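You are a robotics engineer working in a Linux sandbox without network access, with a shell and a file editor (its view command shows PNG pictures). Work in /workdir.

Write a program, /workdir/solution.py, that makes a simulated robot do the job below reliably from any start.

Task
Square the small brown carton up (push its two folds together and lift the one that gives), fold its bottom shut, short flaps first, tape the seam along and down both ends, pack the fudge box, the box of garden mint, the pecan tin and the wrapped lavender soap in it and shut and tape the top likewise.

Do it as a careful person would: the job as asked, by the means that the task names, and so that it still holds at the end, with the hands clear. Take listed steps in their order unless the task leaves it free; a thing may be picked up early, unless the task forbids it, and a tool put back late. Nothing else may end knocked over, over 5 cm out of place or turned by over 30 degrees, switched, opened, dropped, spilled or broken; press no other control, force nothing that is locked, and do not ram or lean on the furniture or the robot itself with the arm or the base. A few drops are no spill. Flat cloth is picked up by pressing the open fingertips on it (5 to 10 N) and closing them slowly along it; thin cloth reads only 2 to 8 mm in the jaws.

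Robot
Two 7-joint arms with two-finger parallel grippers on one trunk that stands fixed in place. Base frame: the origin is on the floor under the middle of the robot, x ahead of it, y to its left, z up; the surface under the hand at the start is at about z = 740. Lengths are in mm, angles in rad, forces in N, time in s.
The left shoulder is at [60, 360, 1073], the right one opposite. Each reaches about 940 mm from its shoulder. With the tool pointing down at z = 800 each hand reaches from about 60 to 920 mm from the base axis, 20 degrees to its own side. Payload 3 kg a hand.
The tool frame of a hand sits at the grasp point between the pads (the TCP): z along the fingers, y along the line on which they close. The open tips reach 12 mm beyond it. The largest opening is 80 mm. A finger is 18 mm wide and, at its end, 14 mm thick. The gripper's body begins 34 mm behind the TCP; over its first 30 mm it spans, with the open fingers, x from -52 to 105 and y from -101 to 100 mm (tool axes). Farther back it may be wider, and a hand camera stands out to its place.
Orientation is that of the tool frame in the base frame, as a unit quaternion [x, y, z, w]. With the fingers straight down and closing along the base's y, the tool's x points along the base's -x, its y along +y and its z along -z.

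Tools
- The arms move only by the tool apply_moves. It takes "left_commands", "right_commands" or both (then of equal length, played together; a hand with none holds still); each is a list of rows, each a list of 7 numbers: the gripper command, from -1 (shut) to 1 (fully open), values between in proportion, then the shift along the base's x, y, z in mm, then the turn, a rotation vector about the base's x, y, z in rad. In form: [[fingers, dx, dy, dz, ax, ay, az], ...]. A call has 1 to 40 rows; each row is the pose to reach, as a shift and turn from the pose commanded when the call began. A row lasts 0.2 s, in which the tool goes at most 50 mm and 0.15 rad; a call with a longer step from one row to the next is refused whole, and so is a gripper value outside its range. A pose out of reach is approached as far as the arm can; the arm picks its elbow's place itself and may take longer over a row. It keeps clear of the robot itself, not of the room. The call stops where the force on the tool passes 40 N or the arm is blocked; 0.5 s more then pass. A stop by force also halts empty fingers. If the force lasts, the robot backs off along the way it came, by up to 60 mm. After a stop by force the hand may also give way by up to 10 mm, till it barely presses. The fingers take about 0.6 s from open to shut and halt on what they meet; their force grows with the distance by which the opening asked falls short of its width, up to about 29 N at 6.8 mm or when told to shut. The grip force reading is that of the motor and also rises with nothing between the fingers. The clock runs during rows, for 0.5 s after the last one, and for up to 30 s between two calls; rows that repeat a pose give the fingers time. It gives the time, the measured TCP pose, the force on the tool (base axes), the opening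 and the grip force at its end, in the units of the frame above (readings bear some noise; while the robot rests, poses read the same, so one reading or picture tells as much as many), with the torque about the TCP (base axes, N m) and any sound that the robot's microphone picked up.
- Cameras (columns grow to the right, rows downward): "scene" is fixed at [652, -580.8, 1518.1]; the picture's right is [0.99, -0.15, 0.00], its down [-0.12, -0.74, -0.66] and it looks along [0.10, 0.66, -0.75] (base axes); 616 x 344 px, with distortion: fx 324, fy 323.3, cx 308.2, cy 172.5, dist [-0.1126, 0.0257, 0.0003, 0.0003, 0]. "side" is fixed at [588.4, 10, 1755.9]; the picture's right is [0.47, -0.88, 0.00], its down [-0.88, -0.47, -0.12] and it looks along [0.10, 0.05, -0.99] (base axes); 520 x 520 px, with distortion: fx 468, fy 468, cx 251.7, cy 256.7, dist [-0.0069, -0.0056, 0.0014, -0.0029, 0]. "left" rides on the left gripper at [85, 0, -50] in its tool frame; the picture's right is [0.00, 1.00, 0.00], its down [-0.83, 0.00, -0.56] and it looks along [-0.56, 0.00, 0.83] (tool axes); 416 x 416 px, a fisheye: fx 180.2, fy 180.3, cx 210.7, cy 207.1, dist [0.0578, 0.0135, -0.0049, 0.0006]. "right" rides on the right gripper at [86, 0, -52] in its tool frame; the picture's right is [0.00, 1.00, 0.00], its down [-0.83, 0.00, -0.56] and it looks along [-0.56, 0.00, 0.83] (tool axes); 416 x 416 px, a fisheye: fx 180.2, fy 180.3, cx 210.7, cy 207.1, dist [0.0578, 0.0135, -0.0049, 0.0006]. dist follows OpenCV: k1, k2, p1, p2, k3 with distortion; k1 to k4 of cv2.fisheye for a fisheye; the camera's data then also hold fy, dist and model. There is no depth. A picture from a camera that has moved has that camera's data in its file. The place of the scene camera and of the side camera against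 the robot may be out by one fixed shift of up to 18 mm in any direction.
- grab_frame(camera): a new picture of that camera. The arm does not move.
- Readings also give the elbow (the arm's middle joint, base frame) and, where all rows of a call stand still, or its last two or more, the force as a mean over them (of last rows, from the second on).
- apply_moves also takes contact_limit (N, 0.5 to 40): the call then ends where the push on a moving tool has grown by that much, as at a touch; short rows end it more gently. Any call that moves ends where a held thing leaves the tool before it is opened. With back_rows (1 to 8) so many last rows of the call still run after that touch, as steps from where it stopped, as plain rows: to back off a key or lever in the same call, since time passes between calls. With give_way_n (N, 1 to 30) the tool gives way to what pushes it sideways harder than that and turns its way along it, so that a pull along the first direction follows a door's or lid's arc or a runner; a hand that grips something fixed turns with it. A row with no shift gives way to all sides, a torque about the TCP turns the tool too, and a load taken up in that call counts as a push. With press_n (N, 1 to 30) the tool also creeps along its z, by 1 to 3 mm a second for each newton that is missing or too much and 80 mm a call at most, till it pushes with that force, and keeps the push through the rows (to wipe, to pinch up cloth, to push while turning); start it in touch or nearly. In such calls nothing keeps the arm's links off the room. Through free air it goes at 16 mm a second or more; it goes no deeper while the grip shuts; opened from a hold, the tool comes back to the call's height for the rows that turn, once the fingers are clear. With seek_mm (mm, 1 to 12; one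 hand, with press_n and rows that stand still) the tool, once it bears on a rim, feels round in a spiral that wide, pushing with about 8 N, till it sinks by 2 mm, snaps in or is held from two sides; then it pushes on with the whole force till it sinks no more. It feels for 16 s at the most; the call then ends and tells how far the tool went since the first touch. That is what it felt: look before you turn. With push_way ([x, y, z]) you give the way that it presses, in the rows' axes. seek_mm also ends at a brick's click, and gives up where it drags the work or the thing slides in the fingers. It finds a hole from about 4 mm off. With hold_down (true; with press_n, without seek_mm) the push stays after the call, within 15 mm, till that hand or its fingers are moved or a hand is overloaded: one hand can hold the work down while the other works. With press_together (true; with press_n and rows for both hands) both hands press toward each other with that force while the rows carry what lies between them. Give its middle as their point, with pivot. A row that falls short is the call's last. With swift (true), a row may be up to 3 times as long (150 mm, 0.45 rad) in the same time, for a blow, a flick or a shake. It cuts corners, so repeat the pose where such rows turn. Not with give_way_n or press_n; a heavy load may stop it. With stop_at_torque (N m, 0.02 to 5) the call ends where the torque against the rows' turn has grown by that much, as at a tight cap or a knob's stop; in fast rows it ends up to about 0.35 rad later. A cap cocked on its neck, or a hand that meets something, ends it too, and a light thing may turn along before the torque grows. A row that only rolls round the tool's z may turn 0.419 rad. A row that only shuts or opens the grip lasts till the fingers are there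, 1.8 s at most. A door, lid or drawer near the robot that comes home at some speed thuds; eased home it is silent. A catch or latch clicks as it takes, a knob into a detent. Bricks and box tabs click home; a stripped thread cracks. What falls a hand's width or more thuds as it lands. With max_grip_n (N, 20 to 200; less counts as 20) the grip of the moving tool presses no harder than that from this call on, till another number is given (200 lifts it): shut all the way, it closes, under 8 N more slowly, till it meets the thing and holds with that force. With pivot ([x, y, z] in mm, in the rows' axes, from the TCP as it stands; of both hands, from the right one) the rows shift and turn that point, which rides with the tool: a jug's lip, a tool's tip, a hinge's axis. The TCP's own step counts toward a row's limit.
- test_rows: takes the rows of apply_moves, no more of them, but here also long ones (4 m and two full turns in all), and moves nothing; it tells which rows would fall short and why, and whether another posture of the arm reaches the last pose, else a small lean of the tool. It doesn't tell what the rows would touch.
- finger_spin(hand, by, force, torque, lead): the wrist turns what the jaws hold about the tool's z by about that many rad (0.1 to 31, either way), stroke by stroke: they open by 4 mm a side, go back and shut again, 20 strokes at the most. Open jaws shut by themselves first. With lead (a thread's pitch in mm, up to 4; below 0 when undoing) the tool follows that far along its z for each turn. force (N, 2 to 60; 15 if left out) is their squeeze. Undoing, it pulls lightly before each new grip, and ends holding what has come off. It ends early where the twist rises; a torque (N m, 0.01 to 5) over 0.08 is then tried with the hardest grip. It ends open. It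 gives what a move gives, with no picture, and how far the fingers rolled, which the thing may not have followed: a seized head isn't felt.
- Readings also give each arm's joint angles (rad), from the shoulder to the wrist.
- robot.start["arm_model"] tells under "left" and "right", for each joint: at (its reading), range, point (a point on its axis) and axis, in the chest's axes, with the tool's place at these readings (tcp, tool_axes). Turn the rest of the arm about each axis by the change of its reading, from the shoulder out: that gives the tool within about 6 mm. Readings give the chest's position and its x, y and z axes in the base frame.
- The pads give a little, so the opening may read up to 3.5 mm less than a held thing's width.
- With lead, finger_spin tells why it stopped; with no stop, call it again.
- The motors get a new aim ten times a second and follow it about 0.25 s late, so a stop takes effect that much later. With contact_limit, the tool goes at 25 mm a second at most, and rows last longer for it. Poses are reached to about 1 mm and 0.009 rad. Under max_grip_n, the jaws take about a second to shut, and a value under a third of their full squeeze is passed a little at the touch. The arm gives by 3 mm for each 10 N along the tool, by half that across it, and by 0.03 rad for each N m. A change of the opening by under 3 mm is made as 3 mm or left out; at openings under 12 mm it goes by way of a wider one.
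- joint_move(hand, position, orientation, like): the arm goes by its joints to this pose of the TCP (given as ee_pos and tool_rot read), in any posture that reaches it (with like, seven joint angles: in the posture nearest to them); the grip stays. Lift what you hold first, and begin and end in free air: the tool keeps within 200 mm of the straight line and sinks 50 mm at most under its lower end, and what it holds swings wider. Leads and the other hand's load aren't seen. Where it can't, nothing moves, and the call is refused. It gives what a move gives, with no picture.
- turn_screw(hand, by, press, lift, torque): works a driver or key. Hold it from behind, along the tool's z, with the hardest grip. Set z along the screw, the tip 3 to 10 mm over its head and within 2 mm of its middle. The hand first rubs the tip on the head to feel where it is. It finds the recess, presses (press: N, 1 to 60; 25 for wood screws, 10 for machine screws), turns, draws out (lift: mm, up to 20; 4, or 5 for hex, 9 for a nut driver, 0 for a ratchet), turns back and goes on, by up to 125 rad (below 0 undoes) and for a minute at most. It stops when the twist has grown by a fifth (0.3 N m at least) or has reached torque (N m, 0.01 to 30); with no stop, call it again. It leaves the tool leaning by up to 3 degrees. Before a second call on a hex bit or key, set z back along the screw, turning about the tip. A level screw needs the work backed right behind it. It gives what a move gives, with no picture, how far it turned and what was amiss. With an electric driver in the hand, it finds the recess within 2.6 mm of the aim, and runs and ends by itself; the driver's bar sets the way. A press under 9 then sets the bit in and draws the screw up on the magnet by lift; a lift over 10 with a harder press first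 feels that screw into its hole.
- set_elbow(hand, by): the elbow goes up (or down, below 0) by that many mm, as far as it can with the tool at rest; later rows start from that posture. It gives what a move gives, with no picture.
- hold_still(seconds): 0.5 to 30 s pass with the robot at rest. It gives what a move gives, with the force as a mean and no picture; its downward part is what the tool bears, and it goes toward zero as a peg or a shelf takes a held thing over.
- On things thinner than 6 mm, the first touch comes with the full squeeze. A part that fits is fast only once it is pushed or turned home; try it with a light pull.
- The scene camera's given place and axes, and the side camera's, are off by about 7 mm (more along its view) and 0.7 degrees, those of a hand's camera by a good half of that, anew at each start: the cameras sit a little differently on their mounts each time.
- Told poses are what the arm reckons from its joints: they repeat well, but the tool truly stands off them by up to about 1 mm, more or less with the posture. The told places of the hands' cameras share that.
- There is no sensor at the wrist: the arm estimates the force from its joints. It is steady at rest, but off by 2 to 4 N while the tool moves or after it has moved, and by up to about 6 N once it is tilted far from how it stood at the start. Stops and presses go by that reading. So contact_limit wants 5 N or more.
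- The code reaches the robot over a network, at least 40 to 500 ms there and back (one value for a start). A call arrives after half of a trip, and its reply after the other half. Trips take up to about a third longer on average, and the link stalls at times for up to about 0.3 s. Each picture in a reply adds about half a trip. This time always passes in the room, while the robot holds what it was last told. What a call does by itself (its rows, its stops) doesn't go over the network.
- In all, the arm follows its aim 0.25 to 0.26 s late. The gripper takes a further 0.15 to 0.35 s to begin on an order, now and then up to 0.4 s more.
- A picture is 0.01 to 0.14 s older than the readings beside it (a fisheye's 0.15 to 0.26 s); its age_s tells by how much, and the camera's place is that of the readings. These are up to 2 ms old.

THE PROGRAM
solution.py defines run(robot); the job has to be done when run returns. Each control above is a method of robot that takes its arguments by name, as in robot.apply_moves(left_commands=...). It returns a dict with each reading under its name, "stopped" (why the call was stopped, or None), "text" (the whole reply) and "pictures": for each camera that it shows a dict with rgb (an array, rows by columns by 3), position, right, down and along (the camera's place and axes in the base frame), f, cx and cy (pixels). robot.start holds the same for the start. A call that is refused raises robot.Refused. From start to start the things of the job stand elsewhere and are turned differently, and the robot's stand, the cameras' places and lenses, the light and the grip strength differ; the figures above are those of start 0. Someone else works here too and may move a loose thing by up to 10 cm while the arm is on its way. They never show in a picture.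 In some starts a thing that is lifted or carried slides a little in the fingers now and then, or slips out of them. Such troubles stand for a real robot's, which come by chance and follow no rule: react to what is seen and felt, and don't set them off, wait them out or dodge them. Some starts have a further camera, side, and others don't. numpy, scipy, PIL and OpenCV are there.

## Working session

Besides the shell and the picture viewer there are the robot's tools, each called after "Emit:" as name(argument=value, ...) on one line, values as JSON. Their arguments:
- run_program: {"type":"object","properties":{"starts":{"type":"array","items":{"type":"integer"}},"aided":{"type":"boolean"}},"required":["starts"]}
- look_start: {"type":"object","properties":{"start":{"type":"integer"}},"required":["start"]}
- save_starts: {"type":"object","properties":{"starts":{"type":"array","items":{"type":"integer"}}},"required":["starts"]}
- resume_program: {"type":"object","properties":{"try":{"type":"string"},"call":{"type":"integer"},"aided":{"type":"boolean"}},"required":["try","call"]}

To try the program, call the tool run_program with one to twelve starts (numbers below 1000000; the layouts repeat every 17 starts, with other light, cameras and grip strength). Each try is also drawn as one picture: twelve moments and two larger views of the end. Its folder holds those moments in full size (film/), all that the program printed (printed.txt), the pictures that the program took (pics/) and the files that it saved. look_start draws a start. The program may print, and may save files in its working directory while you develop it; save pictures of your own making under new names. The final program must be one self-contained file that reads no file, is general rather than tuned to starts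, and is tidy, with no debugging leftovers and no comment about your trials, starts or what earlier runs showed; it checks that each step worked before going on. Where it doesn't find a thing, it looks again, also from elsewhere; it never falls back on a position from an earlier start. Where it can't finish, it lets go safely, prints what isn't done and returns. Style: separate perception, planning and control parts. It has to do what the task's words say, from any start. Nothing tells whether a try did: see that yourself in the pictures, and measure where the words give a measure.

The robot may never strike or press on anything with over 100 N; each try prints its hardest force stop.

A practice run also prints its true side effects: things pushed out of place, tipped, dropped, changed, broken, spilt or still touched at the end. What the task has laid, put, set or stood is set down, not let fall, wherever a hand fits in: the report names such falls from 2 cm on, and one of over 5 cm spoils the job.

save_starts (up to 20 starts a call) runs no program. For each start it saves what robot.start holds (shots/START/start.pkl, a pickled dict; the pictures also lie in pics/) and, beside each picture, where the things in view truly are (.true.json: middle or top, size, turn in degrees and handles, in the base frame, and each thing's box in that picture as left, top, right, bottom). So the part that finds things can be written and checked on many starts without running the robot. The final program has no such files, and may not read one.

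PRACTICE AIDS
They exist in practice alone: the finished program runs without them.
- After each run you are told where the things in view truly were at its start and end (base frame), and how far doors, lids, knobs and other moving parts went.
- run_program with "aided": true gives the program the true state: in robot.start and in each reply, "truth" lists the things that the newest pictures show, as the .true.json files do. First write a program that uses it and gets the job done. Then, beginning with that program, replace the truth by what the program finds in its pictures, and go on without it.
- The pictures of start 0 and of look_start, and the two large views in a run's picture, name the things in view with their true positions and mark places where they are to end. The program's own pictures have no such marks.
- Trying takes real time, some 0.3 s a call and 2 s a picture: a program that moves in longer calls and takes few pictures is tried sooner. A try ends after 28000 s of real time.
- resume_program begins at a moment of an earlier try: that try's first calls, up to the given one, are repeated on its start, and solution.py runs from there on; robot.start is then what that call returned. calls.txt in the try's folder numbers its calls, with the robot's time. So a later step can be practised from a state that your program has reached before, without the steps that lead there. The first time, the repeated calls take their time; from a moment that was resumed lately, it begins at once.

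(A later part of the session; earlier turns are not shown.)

View /workdir/v/a.png

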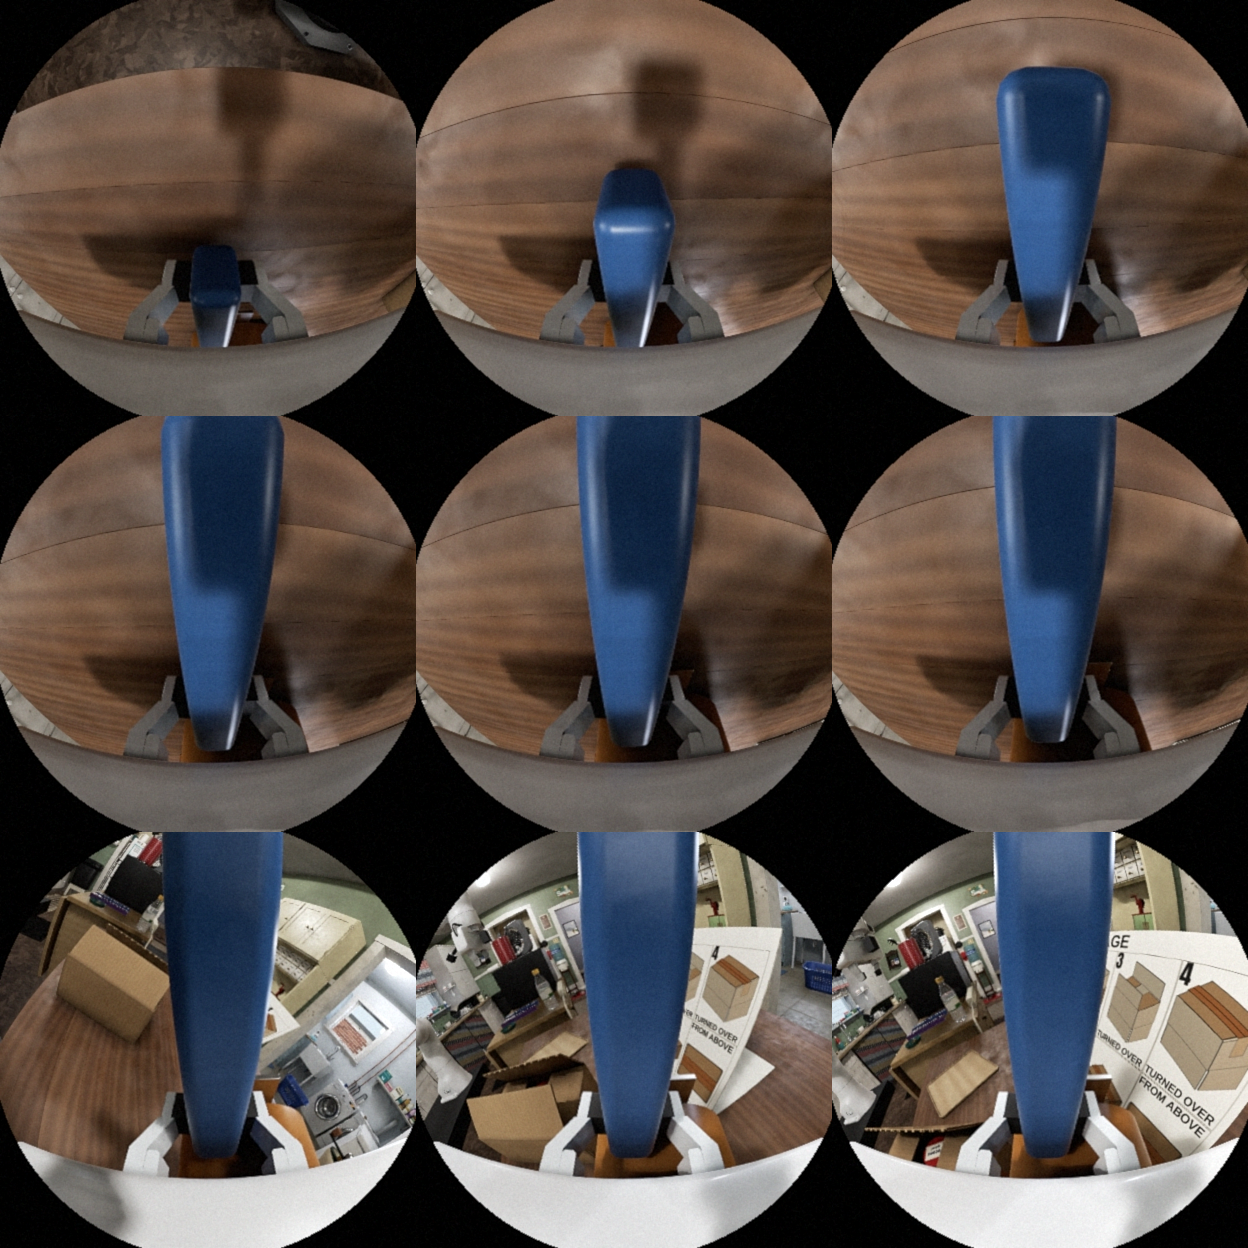

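```bash
cd /workdir; wc -l src/*; cat src/a_base.py src/b_models.py
```

```text
  111 src/a_base.py
  260 src/b_models.py
  403 src/c_perception.py
  498 src/d_planning.py
  165 src/e_control.py
  580 src/f_job.py
 2017 total
"""Makes up a flat carton, tapes its bottom, packs four things in it and tapes its top.

The parts, in order: geometry, the model of the carton, perception, planning, control, the job.
Lengths are in mm and angles in degrees, in the base frame unless a comment says otherwise.
"""
import math
from contextlib import contextmanager, suppress
from dataclasses import dataclass, replace
from functools import lru_cache, partial
from typing import NamedTuple

import cv2
import numpy as np
from scipy.spatial.transform import Rotation

HANDS = ('left', 'right')
SIDE = {'left': 1, 'right': -1}
TABLE = 740.0


class Trouble(Exception):
    """A step did not come out as it should."""


class OutOfReach(Trouble):
    """An arm could not follow its way."""


# ======================================================================================
# Geometry
# ======================================================================================

def vec(*values):
    return np.array(values, float)


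X, Y, Z = np.eye(3)


def unit(v):
    return v / np.linalg.norm(v)


def cross(a, b):
    return vec(a[1] * b[2] - a[2] * b[1], a[2] * b[0] - a[0] * b[2], a[0] * b[1] - a[1] * b[0])


def sin(angle):
    return math.sin(math.radians(angle))


def cos(angle):
    return math.cos(math.radians(angle))


def wrap(angle, period=360.0):
    return (angle + period / 2) % period - period / 2


def level(heading):
    """The level unit vector with this heading."""
    return vec(cos(heading), sin(heading), 0)


def heading_of(v):
    return math.degrees(math.atan2(v[1], v[0]))


def about(axis, angle):
    return Rotation.from_rotvec(unit(axis) * math.radians(angle)).as_matrix()


def at_height(p, z):
    return vec(p[0], p[1], z)


def grid_of(*axes):
    """Every combination of the values, one to a row."""
    return np.stack(np.meshgrid(*axes), -1).reshape(-1, len(axes)).astype(float)


def tool_axes(fingers, closing):
    """The tool's rotation from the way its fingers point and the line on which they close."""
    z = unit(fingers)
    y = unit(closing - z * (closing @ z))
    return np.column_stack([cross(y, z), y, z])


def downward(camera_way, lean=0.0):
    """A hand that points down, camera toward camera_way, wrist leaning to the camera's side."""
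    fingers = -Z * cos(lean) - camera_way * sin(lean)
    return tool_axes(fingers, cross(camera_way, Z))


DOWN = downward(-X)


class Pose(NamedTuple):
    """Where a hand is: its TCP, its rotation and the opening of its jaws."""
    p: np.ndarray
    R: np.ndarray
    grip: float

    def shifted(self, by):
        return self._replace(p=self.p + by)

    def at_height(self, z):
        return self._replace(p=at_height(self.p, z))

    def opened(self, grip):
        return self._replace(grip=grip)


# ======================================================================================
# Models of the things
# ======================================================================================

class Prism:
    """A convex outline drawn out along z, with points along its edges."""

    def __init__(self, outline, half_height, spacing):
        corners = np.column_stack([outline, np.zeros(len(outline))])
        sides = np.roll(corners, -1, 0) - corners
        outward = np.array([unit(np.cross(side, Z)) for side in sides])
        self.normals = np.vstack([outward, Z, -Z])
        self.offsets = np.r_[(outward * corners).sum(1), half_height, half_height]
        samples = []
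        for k, (corner, side) in enumerate(zip(corners, sides)):
            low, high = corner - Z * half_height, corner + Z * half_height
            for start, run, other in ((high, side, Z), (low, side, -Z),
                                      (low, high - low, outward[k - 1])):
                count = round(np.linalg.norm(run) / spacing)
                samples += [(start + run * (i + 0.5) / count, unit(run), outward[k], other)
                            for i in range(count)]
        self.points, self.tangents, self.faces_a, self.faces_b = np.array(samples).swapaxes(0, 1)


@lru_cache(None)
def cuboid(length, width, height, spacing):
    corners = np.array([(1, -1), (1, 1), (-1, 1), (-1, -1)]) * (length / 2, width / 2)
    return Prism(corners, height / 2, spacing)


@lru_cache(None)
def cylinder(diameter, height):
    corners = [level(angle)[:2] * diameter / 2 for angle in range(0, 360, 15)]
    return Prism(corners, height / 2, diameter / 8)


class Block(NamedTuple):
    """A prism in its place."""
    shape: Prism
    centre: np.ndarray
    axes: np.ndarray

    def entry(self, eye, rays):
        """How far along each ray, as a share of it, the block is met."""
        normals = self.shape.normals @ self.axes.T
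        room = self.shape.offsets - normals @ (eye - self.centre)
        rate = rays @ normals.T
        share = room / np.where(np.abs(rate) < 1e-9, 1e-9, rate)
        near = np.where(rate <= -1e-9, share, 0).max(1)
        far = np.where(rate > -1e-9, share, np.inf).min(1)
        return np.where(near < far, near, np.inf)


@dataclass(frozen=True)
class Thing:
    """Something that rests on the table, with the heading of its long axis."""
    x: float
    y: float
    heading: float

    @property
    def u(self):
        return level(self.heading)

    @property
    def v(self):
        return level(self.heading + 90)

    def point(self, u, v, z):
        return vec(self.x, self.y, z) + self.u * u + self.v * v

    def beyond(self, points, length, width):
        """How far the points lie outside a rectangle about the thing, seen from above."""
        offsets = points - self.point(0, 0, 0)
        return np.maximum(np.abs(offsets @ self.u) - length / 2, np.abs(offsets @ self.v) - width / 2)

    def moved(self, x, y, heading):
        return replace(self, x=x, y=y, heading=heading)

    def facing(self, heading, period=180):
        """The same thing, told from the end that is nearer to this heading."""
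        return replace(self, heading=heading + wrap(self.heading - heading, period))


def place_of(thing):
    return vec(thing.x, thing.y, thing.heading)


def distance(a, b):
    return math.hypot(a.x - b.x, a.y - b.y)


def is_at(thing, goal):
    x, y, heading = place_of(thing) - place_of(goal)
    return abs(x) < 20 and abs(y) < 25 and abs(wrap(heading)) < 8


CARD = 3.5
LENGTH, WIDTH, FLAP = 210.0, 150.0, 75.0
LONG_HEIGHT, SHORT_HEIGHT = 101.0, 94.0
FLAT_LENGTH, FLAT_WIDTH = LENGTH + WIDTH, LONG_HEIGHT + 2 * FLAP
SLOT = 3.5
FAR_END, NEAR_END, LEFT_SIDE, RIGHT_SIDE = range(4)
SHORT_FLAPS, LONG_FLAPS = (FAR_END, NEAR_END), (LEFT_SIDE, RIGHT_SIDE)
LYING, ON_FLAPS, ON_END, UPRIGHT = 'lying', 'on its flaps', 'on its end', 'upright'


@dataclass(frozen=True)
class Carton(Thing):
    """The carton: a tube of four walls with a flap at either end of each.

    corner is the angle between its walls. flaps are the angles, positive inward, of the flaps
    that are up, at +u, -u, +v and -v; on its end, of those that point toward -u.
    """
    stance: str = LYING
    corner: float = 2.0
    flaps: tuple = (0.0, 0.0, 0.0, 0.0)
    other_flaps: tuple = (0.0, 0.0, 0.0, 0.0)
    colour = 'card'

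    @property
    def centre(self):
        height = {LYING: CARD + WIDTH / 2 * sin(self.corner), ON_FLAPS: LONG_HEIGHT / 2 + FLAP,
                  ON_END: LENGTH / 2 + CARD, UPRIGHT: (LONG_HEIGHT + CARD) / 2}[self.stance]
        return vec(self.x, self.y, TABLE + height)

    @property
    def top(self):
        """The middle of the upper face when the flaps are shut."""
        return self.centre + Z * (LONG_HEIGHT + CARD) / 2

    def facing(self, heading):
        if abs(wrap(self.heading - heading)) <= 90:
            return self
        a, b, c, d = self.flaps
        e, f, g, h = self.other_flaps
        return replace(super().facing(heading), flaps=(b, a, d, c), other_flaps=(f, e, h, g))

    def with_flaps(self, which, angle):
        return replace(self, flaps=tuple(angle if k in which else old
                                         for k, old in enumerate(self.flaps)))

    def walls(self):
        """For each wall its middle, its outward normal, the tube's axis, its length and height."""
        along, across, axis = {LYING: (self.u, Z, -self.v), ON_END: (Z, self.v, -self.u)}.get(
            self.stance, (self.u, self.v, Z))
        slant = along * cos(self.corner) + across * sin(self.corner)
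        normal = along * sin(self.corner) - across * cos(self.corner)
        centre = self.centre
        short = [(centre + s * (along * LENGTH + normal * CARD) / 2, s * normal, axis,
                  WIDTH, SHORT_HEIGHT) for s in (1, -1)]
        long = [(centre + s * (slant * WIDTH + across * CARD) / 2, s * across, axis,
                 LENGTH, LONG_HEIGHT) for s in (1, -1)]
        return short + long

    def hinge(self, flap):
        """The middle of an upper flap's hinge, and the way inward from it."""
        middle, normal, axis, _, height = self.walls()[flap]
        return middle + axis * height / 2, -normal

    def blocks(self):
        """The four walls, the four upper flaps and the four others."""
        walls = self.walls()
        blocks = []
        for middle, normal, axis, length, height in walls:
            axes = np.column_stack([cross(axis, normal), axis, normal])
            blocks.append(Block(cuboid(length, height, CARD, 10), middle, axes))
        for end, angles in ((1, self.flaps), (-1, self.other_flaps)):
            for (middle, normal, axis, length, height), angle in zip(walls, angles):
                out = end * axis * cos(angle) - normal * sin(angle)
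                side = cross(axis, normal)
                blocks.append(Block(cuboid(length - 2 * SLOT, FLAP, CARD, 10),
                                    middle + (end * axis * height + out * FLAP) / 2,
                                    np.column_stack([side, out, cross(side, out)])))
        return blocks


class Kind(NamedTuple):
    """One of the things to pack: its looks, how well a picture has to agree with it, its size."""
    name: str
    colour: str
    agreement: float
    length: float
    width: float
    height: float


FUDGE = Kind('fudge box', 'white', 0.62, 78, 50, 32)
MINT = Kind('box of garden mint', 'green', 0.45, 72, 48, 40)
TIN = Kind('pecan tin', 'red', 0.38, 55, 55, 38)
SOAP = Kind('wrapped lavender soap', 'purple', 0.45, 71, 48, 22)
KINDS = (FUDGE, MINT, TIN, SOAP)
TRAY_SIDE, TRAY_FLOOR = 212.0, TABLE + 4


@dataclass(frozen=True)
class Item(Thing):
    kind: Kind = FUDGE
    foot: float = TRAY_FLOOR

    @property
    def colour(self):
        return self.kind.colour

    def blocks(self):
        *_, length, width, height = self.kind
        shape = cylinder(length, height) if length == width else cuboid(length, width, height, 6)
        return [Block(shape, self.point(0, 0, self.foot + height / 2), about(Z, self.heading))]


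def tray_under(items):
    """The tray, which looks like the table, from the things that stand in rows on it."""
    x, y, _ = np.mean([place_of(item) for item in items], 0)
    return Thing(x, y, next(item.heading for item in items if item.kind is not TIN))


ON_PLATE, ON_BACK, PLATE_UP = 'on its plate', 'on its back', 'plate up'


@dataclass(frozen=True)
class Gun(Thing):
    """The tape gun with its nose toward +u. It lies on its side plate unless it has fallen."""
    stance: str = ON_PLATE

    @property
    def colour(self):
        return 'blue or orange' if self.stance == ON_BACK else 'blue'

    @property
    def axes(self):
        pitch, roll = {ON_PLATE: (0, 0), ON_BACK: (-20, -90), PLATE_UP: (-4, 180)}[self.stance]
        return about(Z, self.heading) @ about(Y, pitch) @ about(X, roll)

    def part(self, *place):
        """Where a point is that is given in the gun's own axes."""
        return self.point(0, 0, TABLE + (49 if self.stance == ON_BACK else 29)) + self.axes @ place

    def blocks(self):
        """What shows of the roll or of its blue core, and of the handle."""
        handle = (cuboid(134, 20, 30, 8), (-87, -17.5, 0))
        parts = {ON_PLATE: [(cylinder(75, 2), (37.5, 9, 24)), handle],
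                 ON_BACK: [(cylinder(107, 50), (37.5, 9, 0)), handle],
                 PLATE_UP: [(cuboid(50, 20, 2, 8), (35, 33, -24)),
                            (cuboid(94, 20, 30, 8), (-107, -17.5, 0))]}[self.stance]
        return [Block(shape, self.part(*place), self.axes) for shape, place in parts]


class Handle(Thing):
    """The part of the gun's handle that shows however the gun lies."""
    colour = 'blue'

    def blocks(self):
        return [Block(cuboid(94, 20, 30, 8), self.point(0, 0, TABLE + 27), about(Z, self.heading))]

    def gun(self, stance, turn):
        gun = Gun(0, 0, self.heading + turn, stance)
        x, y, _ = self.point(0, 0, 0) - gun.part(-107, -17.5, 0)
        return gun.moved(x, y, wrap(gun.heading))
```

```bash
cd /workdir; cat src/f_job.py
```

```text
# ======================================================================================
# The job
# ======================================================================================

CARRYING = 985.0
FAR_DOWN, NEAR_DOWN = 44.0, 47.0


def raised(poses, by):
    return [pose.shifted(Z * by) for pose in poses]


class Job:
    def __init__(self, robot):
        self.arms = Arms(robot)
        self.cameras = {}
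        self.table = self.carton = self.gun = None
        self.items = {}

    def steps(self):
        return [('finding the things', self.survey),
                ('squaring the carton', self.square),
                ('standing the carton up', self.stand_up),
                ('folding the bottom shut', self.fold_shut),
                ('taping the bottom', self.tape),
                ('turning the carton over', self.turn_over),
                ('opening the top', self.open_top),
                *[(f'packing the {each.kind.name}', partial(self.pack, each)) for each in PACKINGS],
                ('folding the top shut', self.fold_shut),
                ('taping the top', self.tape)]

    # ---- looking, trying again and letting go

    def view(self, hand):
        picture = self.arms.picture(hand)
        if hand not in self.cameras:
            self.cameras[hand] = Camera(picture)
        return View(picture, self.cameras[hand])

    def view_from(self, hand, pose):
        self.arms.travel(**{hand: pose})
        return self.view(hand)

    def views_from(self, poses):
        self.arms.travel(*poses)
        return [self.view(hand) for hand in HANDS]

    def look(self, *others, loose=range(4)):
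        """Finds the carton anew: where it should be, or else as it was or may have become."""
        for side in (110, 140, 85):
            views = self.views_from(watching_poses(self.carton, side))
            found = find_carton(views, [self.carton, *others], loose)
            if found:
                self.carton = found
                for hand in HANDS:
                    self.arms.unwind(hand)
                return
        raise Trouble('the carton is not to be seen')

    def seek(self, name, hand, find):
        """Looks for a thing from high up, from one place after another."""
        for shift in SURVEY_SHIFTS:
            pose = surveying(hand, shift)
            found = find([self.view_from(hand, pose)], pose.p + X * 110, (320, 280))
            if found:
                return found
        raise Trouble(f'the {name} is not to be seen')

    def locate(self, name, hand, find, thing, close_looks):
        """Finds a thing from close by; where it is gone from its last place, seeks it first."""
        for _ in range(3):
            poses = close_looks(thing)
            self.arms.travel(**{hand: within_reach(hand, poses[0].at_height(CARRYING + 50))})
            views = [self.view_from(hand, pose) for pose in poses]
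            found = find(views, place_of(thing), (120, 120))
            if found and distance(found, thing) < 40:
                return found
            thing = found or self.seek(name, hand, find)
        raise Trouble(f'the {name} is not to be seen from close by')

    def attempt(self, act):
        try:
            act()
        except Trouble as trouble:
            print(f'Starting the step anew: {trouble}.')
            self.withdraw()

    def until(self, done, act, tries=3, loose=range(4)):
        """Does something to the carton and looks at it, until it is as wanted."""
        for _ in range(tries):
            if done():
                return
            before = self.carton
            self.attempt(act)
            self.look(before, loose=loose)
        if not done():
            raise Trouble('the carton does not come out as it should')

    @contextmanager
    def squeezing(self):
        """Parts the hands if anything goes wrong while the carton is between them."""
        try:
            yield
        except Trouble:
            left, right = map(self.arms.aim.get, HANDS)
            apart = unit(at_height(left.p - right.p, 0)) * 60
            self.arms.move(left.shifted(apart + Z * 25), right.shifted(Z * 25 - apart),
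                           step=15, may_stop=True)
            raise

    def withdraw(self):
        """Sets down what the hands hold, opens them a little and draws them back and up."""
        arms = self.arms
        for hand in filter(arms.holds, HANDS):
            arms.move_one(hand, arms.aim[hand].at_height(TABLE + 20), contact_limit=8, may_stop=True)
        poses = [arms.measured(hand) for hand in HANDS]
        poses = [pose.opened(min(80, pose.grip + 14)) for pose in poses]
        arms.move(*poses, may_stop=True)
        poses = [pose.shifted(-pose.R[:, 2] * 40) for pose in poses]
        arms.move(*poses, step=15, may_stop=True)
        arms.move(*[within_reach(hand, pose.at_height(max(pose.p[2], 1050)))
                    for hand, pose in zip(HANDS, poses)], step=25, may_stop=True)

    def make_room_for(self, hand):
        other = HANDS[hand == 'left']
        self.arms.travel(**{other: parked(other)})

    # ---- finding the things

    def survey(self):
        views = self.find_carton_and_calibrate()
        self.gun = (find_gun(views[1:], (700, -420), (200, 200))
                    or self.seek('tape gun', 'right', find_gun))
        for kind in KINDS:
            self.items[kind] = (find_item(kind, views[:1], (680, 220), (220, 220))
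                                or self.seek(kind.name, 'left', partial(find_item, kind)))
        self.table = Table(views, self.carton, tray_under(self.items.values()))

    def find_carton_and_calibrate(self):
        for shift in SURVEY_SHIFTS:
            self.cameras = {}
            views = self.views_from([surveying(hand, shift) for hand in HANDS])
            carton = find_flat_carton(views)
            if carton:
                close = [view for poses in calibration_poses(carton) for view in self.views_from(poses)]
                self.carton = calibrate(views + close, carton)
                if all(agreement([view], self.carton) > 0.5 for view in views + close):
                    return views
        raise Trouble('the flat carton is not to be seen')

    # ---- squaring and standing up

    def square(self):
        self.until(lambda: self.carton.corner > 75, self.place_or_push, 8, ())

    def place_or_push(self):
        flat = with_corner(self.carton, 2)
        goal = squaring_place(self.table, flat, 1 + self.carton.corner / 5)
        if goal == flat:
            self.push_folds()
        else:
            self.drag(flat, goal)

    def drag(self, carton, goal):
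        arms = self.arms
        way = sliding_way(self.table, carton, goal)
        way = way[np.abs(way[:, 2] - way[0, 2]) <= 60]
        pairs = dragging(carton, way)
        down = flattening(carton, pairs[0], self.carton.corner)
        arms.move_pairs([raised(down[0], 120), raised(down[0], 15)])
        arms.move_pairs(down, step=5.5)
        arms.move_pairs([flattening(carton.moved(*place), pair, 2)[0]
                         for place, pair in zip(way, pairs)], step=10, turn=0.05)
        self.carton = carton.moved(*way[-1, :2], wrap(way[-1, 2]))
        arms.move(*raised(pairs[-1], 130))

    def push_folds(self):
        arms, corner = self.arms, self.carton.corner
        plan = Squaring(self.carton)
        arms.move(*raised(plan.both(corner, -20), 120))
        arms.move(*raised(plan.both(corner, -10), 15))
        arms.move(*plan.both(corner, -10), step=5)
        self.carton = plan.squared
        with self.squeezing():
            if corner < 20:
                self.break_creases(plan)
            self.open_tube(plan, max(corner, 25))
        self.overbend(plan)

    def break_creases(self, plan):
        """Pushes the folds together while one is lifted, then lets the tube sink partway back."""
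        arms = self.arms
        arms.move(*plan.both(2, 14), step=3)
        corners = (*range(4, 21, 2), *range(23, 81, 3))
        squeezes = np.interp(corners, (6, 12, 20, 30, 40, 55), (14, 11, 6, 3, 2, 1))
        arms.move_pairs(list(map(plan.both, corners, squeezes)))
        arms.move_pairs([plan.both(corner, -3) for corner in range(76, 19, -4)])

    def open_tube(self, plan, first):
        """Opens the tube to a right angle with the right hand over its fold, and holds it down."""
        arms = self.arms
        arms.move(right=[arms.aim['right'].shifted(plan.u * 8 + Z * 40), plan.clawing(first, 10, 30)])
        arms.move(right=plan.clawing(first, 10, 3), step=15)
        corners = np.arange(88, first - 1, -3)[::-1]
        squeezes = np.interp(corners, (20, 40, 55), (4, 2, 1))
        arms.move_pairs([(plan.pushing(corner, squeeze), plan.clawing(corner, -squeeze - corner / 22.5, 1))
                         for corner, squeeze in zip(corners, squeezes)])
        for _ in range(2):
            arms.move(plan.pushing(88, -20), plan.clawing(88, -5, -10), step=1.2, may_stop=True)
        arms.move(left=plan.pushing(88, -30))
        if arms.force('right')[2] < 8:
            raise Trouble('the tube sank back')
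        arms.move(left=plan.pushing(88, -50).shifted(Z * 160), step=30)

    def overbend(self, plan):
        """Leans the tube well past square, so that it springs back to square."""
        arms = self.arms
        arms.move(right=list(map(plan.overbending, (100, 110, 120, 130, 136), (-10, -10, -8, -6, -6))),
                  step=6)
        arms.move(right=[plan.overbending(corner, 1).shifted(plan.u * 5)
                         for corner in (125, 110, 95, 85)], step=6)
        arms.move(right=arms.aim['right'].shifted(Z * 90 + plan.u * 10))

    def stand_up(self):
        def pull_square():
            goal = working_place(self.table, self.carton, ACROSS, 150)
            self.move_by_flap('right', LEFT_SIDE, self.carton.u, *squaring_slide(self.carton, goal))
        self.until(lambda: self.carton.stance != LYING, self.tip_up)
        self.until(lambda: self.carton.corner > 74, pull_square)

    def tip_up(self):
        arms, carton = self.arms, self.carton
        pinch, way = standing_up(carton)
        standing = replace(carton, stance=ON_FLAPS)
        goal = working_place(self.table, standing, ACROSS, 150)
        ready = pinch.shifted(-carton.v * 50).opened(50)
        self.make_room_for('right')
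        arms.swing('right', ready.shifted(Z * 160), HAND_FORWARD_JOINTS)
        arms.move(right=ready)
        arms.move(right=pinch.opened(50), step=20)
        self.pinch('right')
        arms.move(right=way + carrying(way[-1], standing, *squaring_slide(standing, goal)))
        self.carton = goal
        self.let_flap_go('right')

    def pinch(self, hand):
        self.arms.set_grip(hand, 0, max_grip_n=200)
        if not 0.5 < self.arms.width(hand) < 8:
            raise Trouble('no flap is between the fingers')

    def let_flap_go(self, hand):
        pose = self.arms.aim[hand].opened(50)
        self.arms.move_one(hand, pose)
        self.arms.move_one(hand, pose.shifted(Z * 90))

    # ---- folding

    def fold_shut(self):
        self.carton = self.carton.facing((ACROSS + ALONG) / 2)
        self.until(lambda: min(self.carton.flaps[k] for k in SHORT_FLAPS) > 78, self.fold_short_flaps)
        goal = working_place(self.table, self.carton, ALONG, 205)
        self.until(lambda: is_at(self.carton, goal) and self.carton.flaps[RIGHT_SIDE] > -15,
                   lambda: self.move_by_flap('right', RIGHT_SIDE, self.carton.u, goal),
                   loose=LONG_FLAPS)
        self.until(lambda: self.carton.flaps[LEFT_SIDE] > -15,
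                   lambda: self.move_by_flap('left', LEFT_SIDE, -self.carton.u), loose=LONG_FLAPS)
        self.until(lambda: min(self.carton.flaps[k] for k in LONG_FLAPS) > 22, self.fold_long_flaps,
                   loose=LONG_FLAPS)

    def fold_short_flaps(self):
        """Bends both short flaps far into the carton, so that they spring back to about level."""
        arms, carton = self.arms, self.carton
        first = min(0, *(carton.flaps[k] for k in SHORT_FLAPS))
        ready = on_short_flaps(carton, first, 15)
        arms.move_pairs([raised(ready, 80), ready])
        arms.move_pairs([on_short_flaps(carton, angle)
                         for angle in (*np.arange(first, 90, 6), *np.linspace(90, 158, 14))])
        arms.wait(10)
        back = [on_short_flaps(carton, angle, 2, 36) for angle in np.linspace(158, 70, 7)]
        arms.move_pairs([*back, raised(back[-1], 130)])
        self.carton = carton.with_flaps(SHORT_FLAPS, 88)

    def move_by_flap(self, hand, flap, camera_way, *stations):
        """Pinches a flap and sets it upright, and slides the carton by it through the stations."""
        arms, carton = self.arms, self.carton
        angle = max(carton.flaps[flap], -55)

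        def at(angle, out=55):
            return pinching(carton, flap, angle, camera_way, out).shifted(camera_way * (0 if stations else 55))
        self.make_room_for(hand)
        arms.move_one(hand, [at(angle, 130).shifted(Z * 40).opened(76), at(angle, 105).opened(76)])
        arms.move_one(hand, at(angle).opened(76), step=15)
        self.pinch(hand)
        if angle < -12:
            arms.move_one(hand, [at(each) for each in np.arange(angle, 28, 5)] + [at(28)] * 10)
            angle = 28
        way = [at(each) for each in np.linspace(angle, 0, 2 + int(abs(angle) / 5))]
        arms.move_one(hand, way + carrying(way[-1], carton, *stations))
        self.carton = carton.with_flaps([flap], 0).moved(*place_of((carton, *stations)[-1]))
        self.let_flap_go(hand)

    def fold_long_flaps(self):
        arms, carton = self.arms, self.carton
        first = min(0, *(carton.flaps[k] for k in LONG_FLAPS))
        ready = on_long_flaps(carton, first, 20)
        arms.move_pairs([raised(ready, 80), ready])
        arms.move_pairs([on_long_flaps(carton, angle) for angle in np.linspace(first, 90, 20)])
        arms.wait(5)
        back = [on_long_flaps(carton, angle, 3) for angle in np.linspace(85, 20, 12)]
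        arms.move_pairs([*back, raised(back[-1], 90)])
        self.carton = carton.with_flaps(LONG_FLAPS, 38)

    # ---- taping

    def tape(self):
        home = self.find_gun()
        for _ in range(4):
            self.attempt(self.tape_seam)
            self.bring_gun_home(home)
            if self.is_taped():
                return
            self.fold_shut()
            self.make_room_for('left')
        raise Trouble('the tape does not lie along the seam and down both ends')

    def is_taped(self):
        self.look(loose=LONG_FLAPS)
        views = self.views_from(tape_watching_poses(self.carton))
        shut = fit_carton(views, self.carton.with_flaps(LONG_FLAPS, 90), ())
        if min(tape_shares(views, shut)) < 0.7:
            return False
        self.carton = shut
        return True

    def tape_seam(self):
        arms = self.arms
        hold = holding_shut(self.carton)
        arms.move(left=[hold.shifted(Z * 110), hold.shifted(Z * 60)])
        self.hold_down(hold)
        way = gun_raising(self.find_gun())
        self.grip_gun(way[0])
        arms.move(right=way)
        posture, high = arms.joints('right'), self.carton.top[2] + 260
        try:
            self.lay_tape(hold)
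            arms.move(right=way[-1])
        except Trouble:
            if not arms.holds('right'):
                raise
            arms.move(right=arms.aim['right'].at_height(high), step=20, may_stop=True)
            arms.swing('right', way[-1].at_height(high), posture)
        arms.move(right=way[::-1])
        self.let_gun_go()

    def hold_down(self, pose):
        """Presses the left hand on the carton, firmly enough to keep it from sliding."""
        free = self.arms.force('left')[2]
        for depth in (6, 9, 12):
            self.arms.move(left=pose.shifted(-Z * depth), step=6)
            if self.arms.force('left')[2] - free > 12:
                return

    def lay_tape(self, hold):
        """Up the far end, along the seam and down the near end; drawing away cuts the tape."""
        arms, carton = self.arms, self.carton
        at, through = partial(taping, carton), partial(taping_way, carton)
        ready = at(142, -FAR_DOWN, 108)
        arms.move(right=[ready.shifted(-carton.v * 130), ready, at(128, -FAR_DOWN, 108)])
        far = self.press_tape_on(lambda along: at(along, -FAR_DOWN, 108), range(108, 95, -3), 14)
        arms.move(right=through((far, -FAR_DOWN, 108), (far - 1, -8, 108), (far - 2, 0, 85),
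                                (98, 4, 55), (80, 6, 55)), step=5)
        steady = steadying(carton)
        arms.move(left=[hold.shifted(Z * 30 - carton.u * 20),
                        steady.shifted(Z * 50 + carton.v * 60 - carton.u * 70), steady.shifted(Z * 15)])
        self.hold_down(steady)
        arms.move(right=[at(0, 7, 55), at(-95, 7, 55)], step=6)
        arms.move(right=through((-95, 7, 55), (-108, 8, 55), (-121, 7, 30), (-123, -12, -20)), step=8)
        near = self.press_tape_on(lambda along: at(along, -12, -20), range(-117, -104, 3), 4.5)
        arms.move(right=at(near, -NEAR_DOWN, -20), step=3)
        arms.move(right=through((near, -NEAR_DOWN, -20), (-135, -NEAR_DOWN, -10),
                                (-160, -NEAR_DOWN, 25), (-220, -40, 45)), step=12)
        self.carton = carton.with_flaps(LONG_FLAPS, 90)
        arms.move(steady.shifted(Z * 110 + carton.v * 60),
                  [at(-155, 30, 65), at(-90, 30, 65).shifted(-carton.v * 160)])

    def press_tape_on(self, pose_at, places, push):
        """Brings the roller up to a wall till the tape is heard to take or the push is felt."""
        free = self.arms.force('right')
        for place in places:
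            self.arms.move(right=[pose_at(place)] * 2, step=3)
            if 'rip' in self.arms.heard or abs((self.arms.force('right') - free) @ self.carton.u) > push:
                break
        return place

    def find_gun(self):
        self.gun = self.locate('tape gun', 'right', find_gun, self.gun,
                               partial(gun_close_looks, self.carton))
        return self.gun

    def come_down_on(self, pose):
        """Takes the right hand over the pose and down to it, feeling its way at the end."""
        arms = self.arms
        arms.travel(right=within_reach('right', pose.at_height(max(arms.aim['right'].p[2], 940))))
        arms.move(right=pose.shifted(Z * 55))
        return arms.move(right=pose, contact_limit=10, may_stop=True)

    def grip_gun(self, grip):
        if not self.come_down_on(grip.opened(44)):
            raise Trouble("the fingers do not get past the gun's handle")
        self.arms.set_grip('right', 0, max_grip_n=200)
        if abs(self.arms.width('right') - GUN_HANDLE) > 4:
            raise Trouble("the gun's handle is not between the fingers")

    def let_gun_go(self):
        pose = self.arms.aim['right'].opened(44)
        self.arms.move(right=pose)
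        self.arms.move(right=[pose.shifted(Z * 120),
                              within_reach('right', pose.opened(80).at_height(1040))])

    def bring_gun_home(self, home):
        """If the gun has come to lie elsewhere or has fallen over, gets it back to its place."""
        self.make_room_for('right')
        for _ in range(7):
            gun = self.find_gun()
            if is_at(gun, home) and gun.stance == ON_PLATE:
                return
            self.attempt(partial(self.shift_gun, home))
        raise Trouble('the tape gun does not get back to its place')

    def shift_gun(self, home):
        arms, gun = self.arms, self.gun
        clear = gun_turning_place(self.carton, home)
        if gun.stance == ON_BACK:
            start, end = gun_toppling(gun)
            self.come_down_on(start)
            arms.move(right=end, step=10)
        elif min(distance(gun, clear), distance(gun, home)) > 80:
            start, end = gun_pulling(gun, clear)
            self.come_down_on(start)
            arms.move(right=[start, end], step=10)
            self.gun = clear
        elif gun.stance == PLATE_UP:
            way = gun_flipping(gun, clear)
            self.grip_gun(way[0])
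            arms.move(right=way, step=20)
            self.gun = clear
        else:
            way = gun_sliding(gun, clear, home)
            self.grip_gun(way[0])
            arms.move(right=way)
            self.gun = home
        self.let_gun_go()

    # ---- turning over and opening

    def turn_over(self):
        goal = working_place(self.table, self.carton, ALONG, 205)
        self.look(loose=())
        self.until(lambda: is_at(self.carton, goal), partial(self.shove, goal), 4, ())
        self.until(lambda: self.carton.stance == UPRIGHT, self.roll_over)

    def shove(self, goal):
        way = shoving(self.carton, goal)
        self.make_room_for('right')
        self.arms.move(right=[way[0].shifted(Z * 100), way[0].shifted(Z * 20)])
        self.arms.move(right=way, step=8)
        self.arms.move(right=way[-1].shifted(Z * 100))
        self.carton = goal

    def roll_over(self):
        arms = self.arms
        plan = Rolling(self.carton)
        arms.move(*plan.hands(plan.start + Z * 150, 0, 50))
        while self.carton.stance != UPRIGHT:
            plan = Rolling(self.carton)
            down = plan.after.centre + Z
            arms.move(*plan.hands(plan.start, 0, 20))
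            with self.squeezing():
                arms.move(*plan.hands(plan.start, 0, -5), step=8)
                arms.move_pairs(plan.way(-5), step=15)
                arms.move(*plan.hands(down, 90, -5), step=10)
            arms.move(*plan.hands(down, 90, 20), step=8)
            self.carton = plan.after
        arms.move(*plan.hands(down + Z * 200, 90, 60))

    def open_top(self):
        self.until(lambda: max(self.carton.flaps[k] for k in LONG_FLAPS) < -55, self.spread_long_flaps)
        goal = packing_place(self.table, self.carton, self.items)
        self.until(lambda: is_at(self.carton, goal),
                   lambda: self.move_by_flap('right', FAR_END, -self.carton.v, goal))

    def spread_long_flaps(self):
        arms, carton = self.arms, self.carton
        first = max(carton.flaps[k] for k in LONG_FLAPS)
        ready = inside_long_flaps(carton, first, 10)
        arms.move(*raised(ready, 70))
        arms.move(*ready, step=15)
        arms.move_pairs([inside_long_flaps(carton, angle) for angle in np.linspace(first, -125, 26)])
        arms.wait(3)
        back = [inside_long_flaps(carton, angle, 4) for angle in range(-115, -44, 10)]
        arms.move_pairs([*back, raised(back[-1], 90)])
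        self.carton = carton.with_flaps(LONG_FLAPS, -70)

    # ---- packing

    def pack(self, packing):
        for _ in range(4):
            self.attempt(partial(self.bring, packing))
            self.look()
            if self.is_packed(packing):
                return
        raise Trouble('it does not get into the carton')

    def is_packed(self, packing):
        self.make_room_for('left')
        item = packing.packed(self.carton)
        for side in (10, -40):
            view = self.view_from('left', looking('left', item.point(0, 0, item.foot), 90 + side, 30, 300))
            if find_item(item.kind, [view], place_of(item), (24, 24), self.carton.blocks(), item.foot):
                return True
        return False

    def bring(self, packing):
        arms = self.arms
        self.make_room_for('left')
        grip = self.pick_up(packing)
        try:
            self.put_in(packing)
        except Trouble:
            if arms.holds('left'):
                arms.move(left=[arms.aim['left'].at_height(CARRYING), grip.at_height(CARRYING),
                                grip.shifted(Z * 20)], step=30, may_stop=True)
            raise

    def pick_up(self, packing):
        arms, kind = self.arms, packing.kind
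        self.items[kind] = self.locate(kind.name, 'left', partial(find_item, kind), self.items[kind],
                                       partial(packing.close_looks, self.carton))
        aimed = packing.grip(self.items[kind], self.carton)
        for aside in (0, 3.5, -3.5):
            grip = aimed.shifted(aimed.R[:, 1] * aside)
            arms.move(left=grip.shifted(Z * 25))
            if arms.move(left=grip, contact_limit=8, may_stop=True):
                break
        else:
            raise Trouble(f'the fingers do not get past the {kind.name}')
        arms.set_grip('left', 0, max_grip_n=20)
        if abs(arms.width('left') - packing.span) > 5:
            raise Trouble(f'the {kind.name} is not between the fingers')
        grip = grip.opened(0)
        arms.move(left=grip.shifted(Z * 30), step=15)
        return grip

    def put_in(self, packing):
        arms = self.arms
        way = packing.way_in(self.carton)
        arms.move(left=within_reach('left', arms.aim['left'].at_height(CARRYING)))
        arms.travel(left=way[0].at_height(CARRYING))
        arms.move(left=way[0], step=15)
        arms.move(left=way, step=8)
        release = way[-1].opened(min(80, packing.span + 14))
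        arms.move(left=release)
        arms.move(left=release.shifted(Z * 30), step=10)
        arms.move(left=release.at_height(CARRYING), step=25)


def run(robot):
    job = Job(robot)
    steps = job.steps()
    for k, (name, step) in enumerate(steps):
        try:
            step()
        except (Trouble, robot.Refused) as trouble:
            print(f'Stopped while {name}: {trouble}.')
            print('Not done: ' + ', '.join(name for name, _ in steps[k:]) + '.')
            job.withdraw()
            return
    print('The carton is packed and taped.')
```

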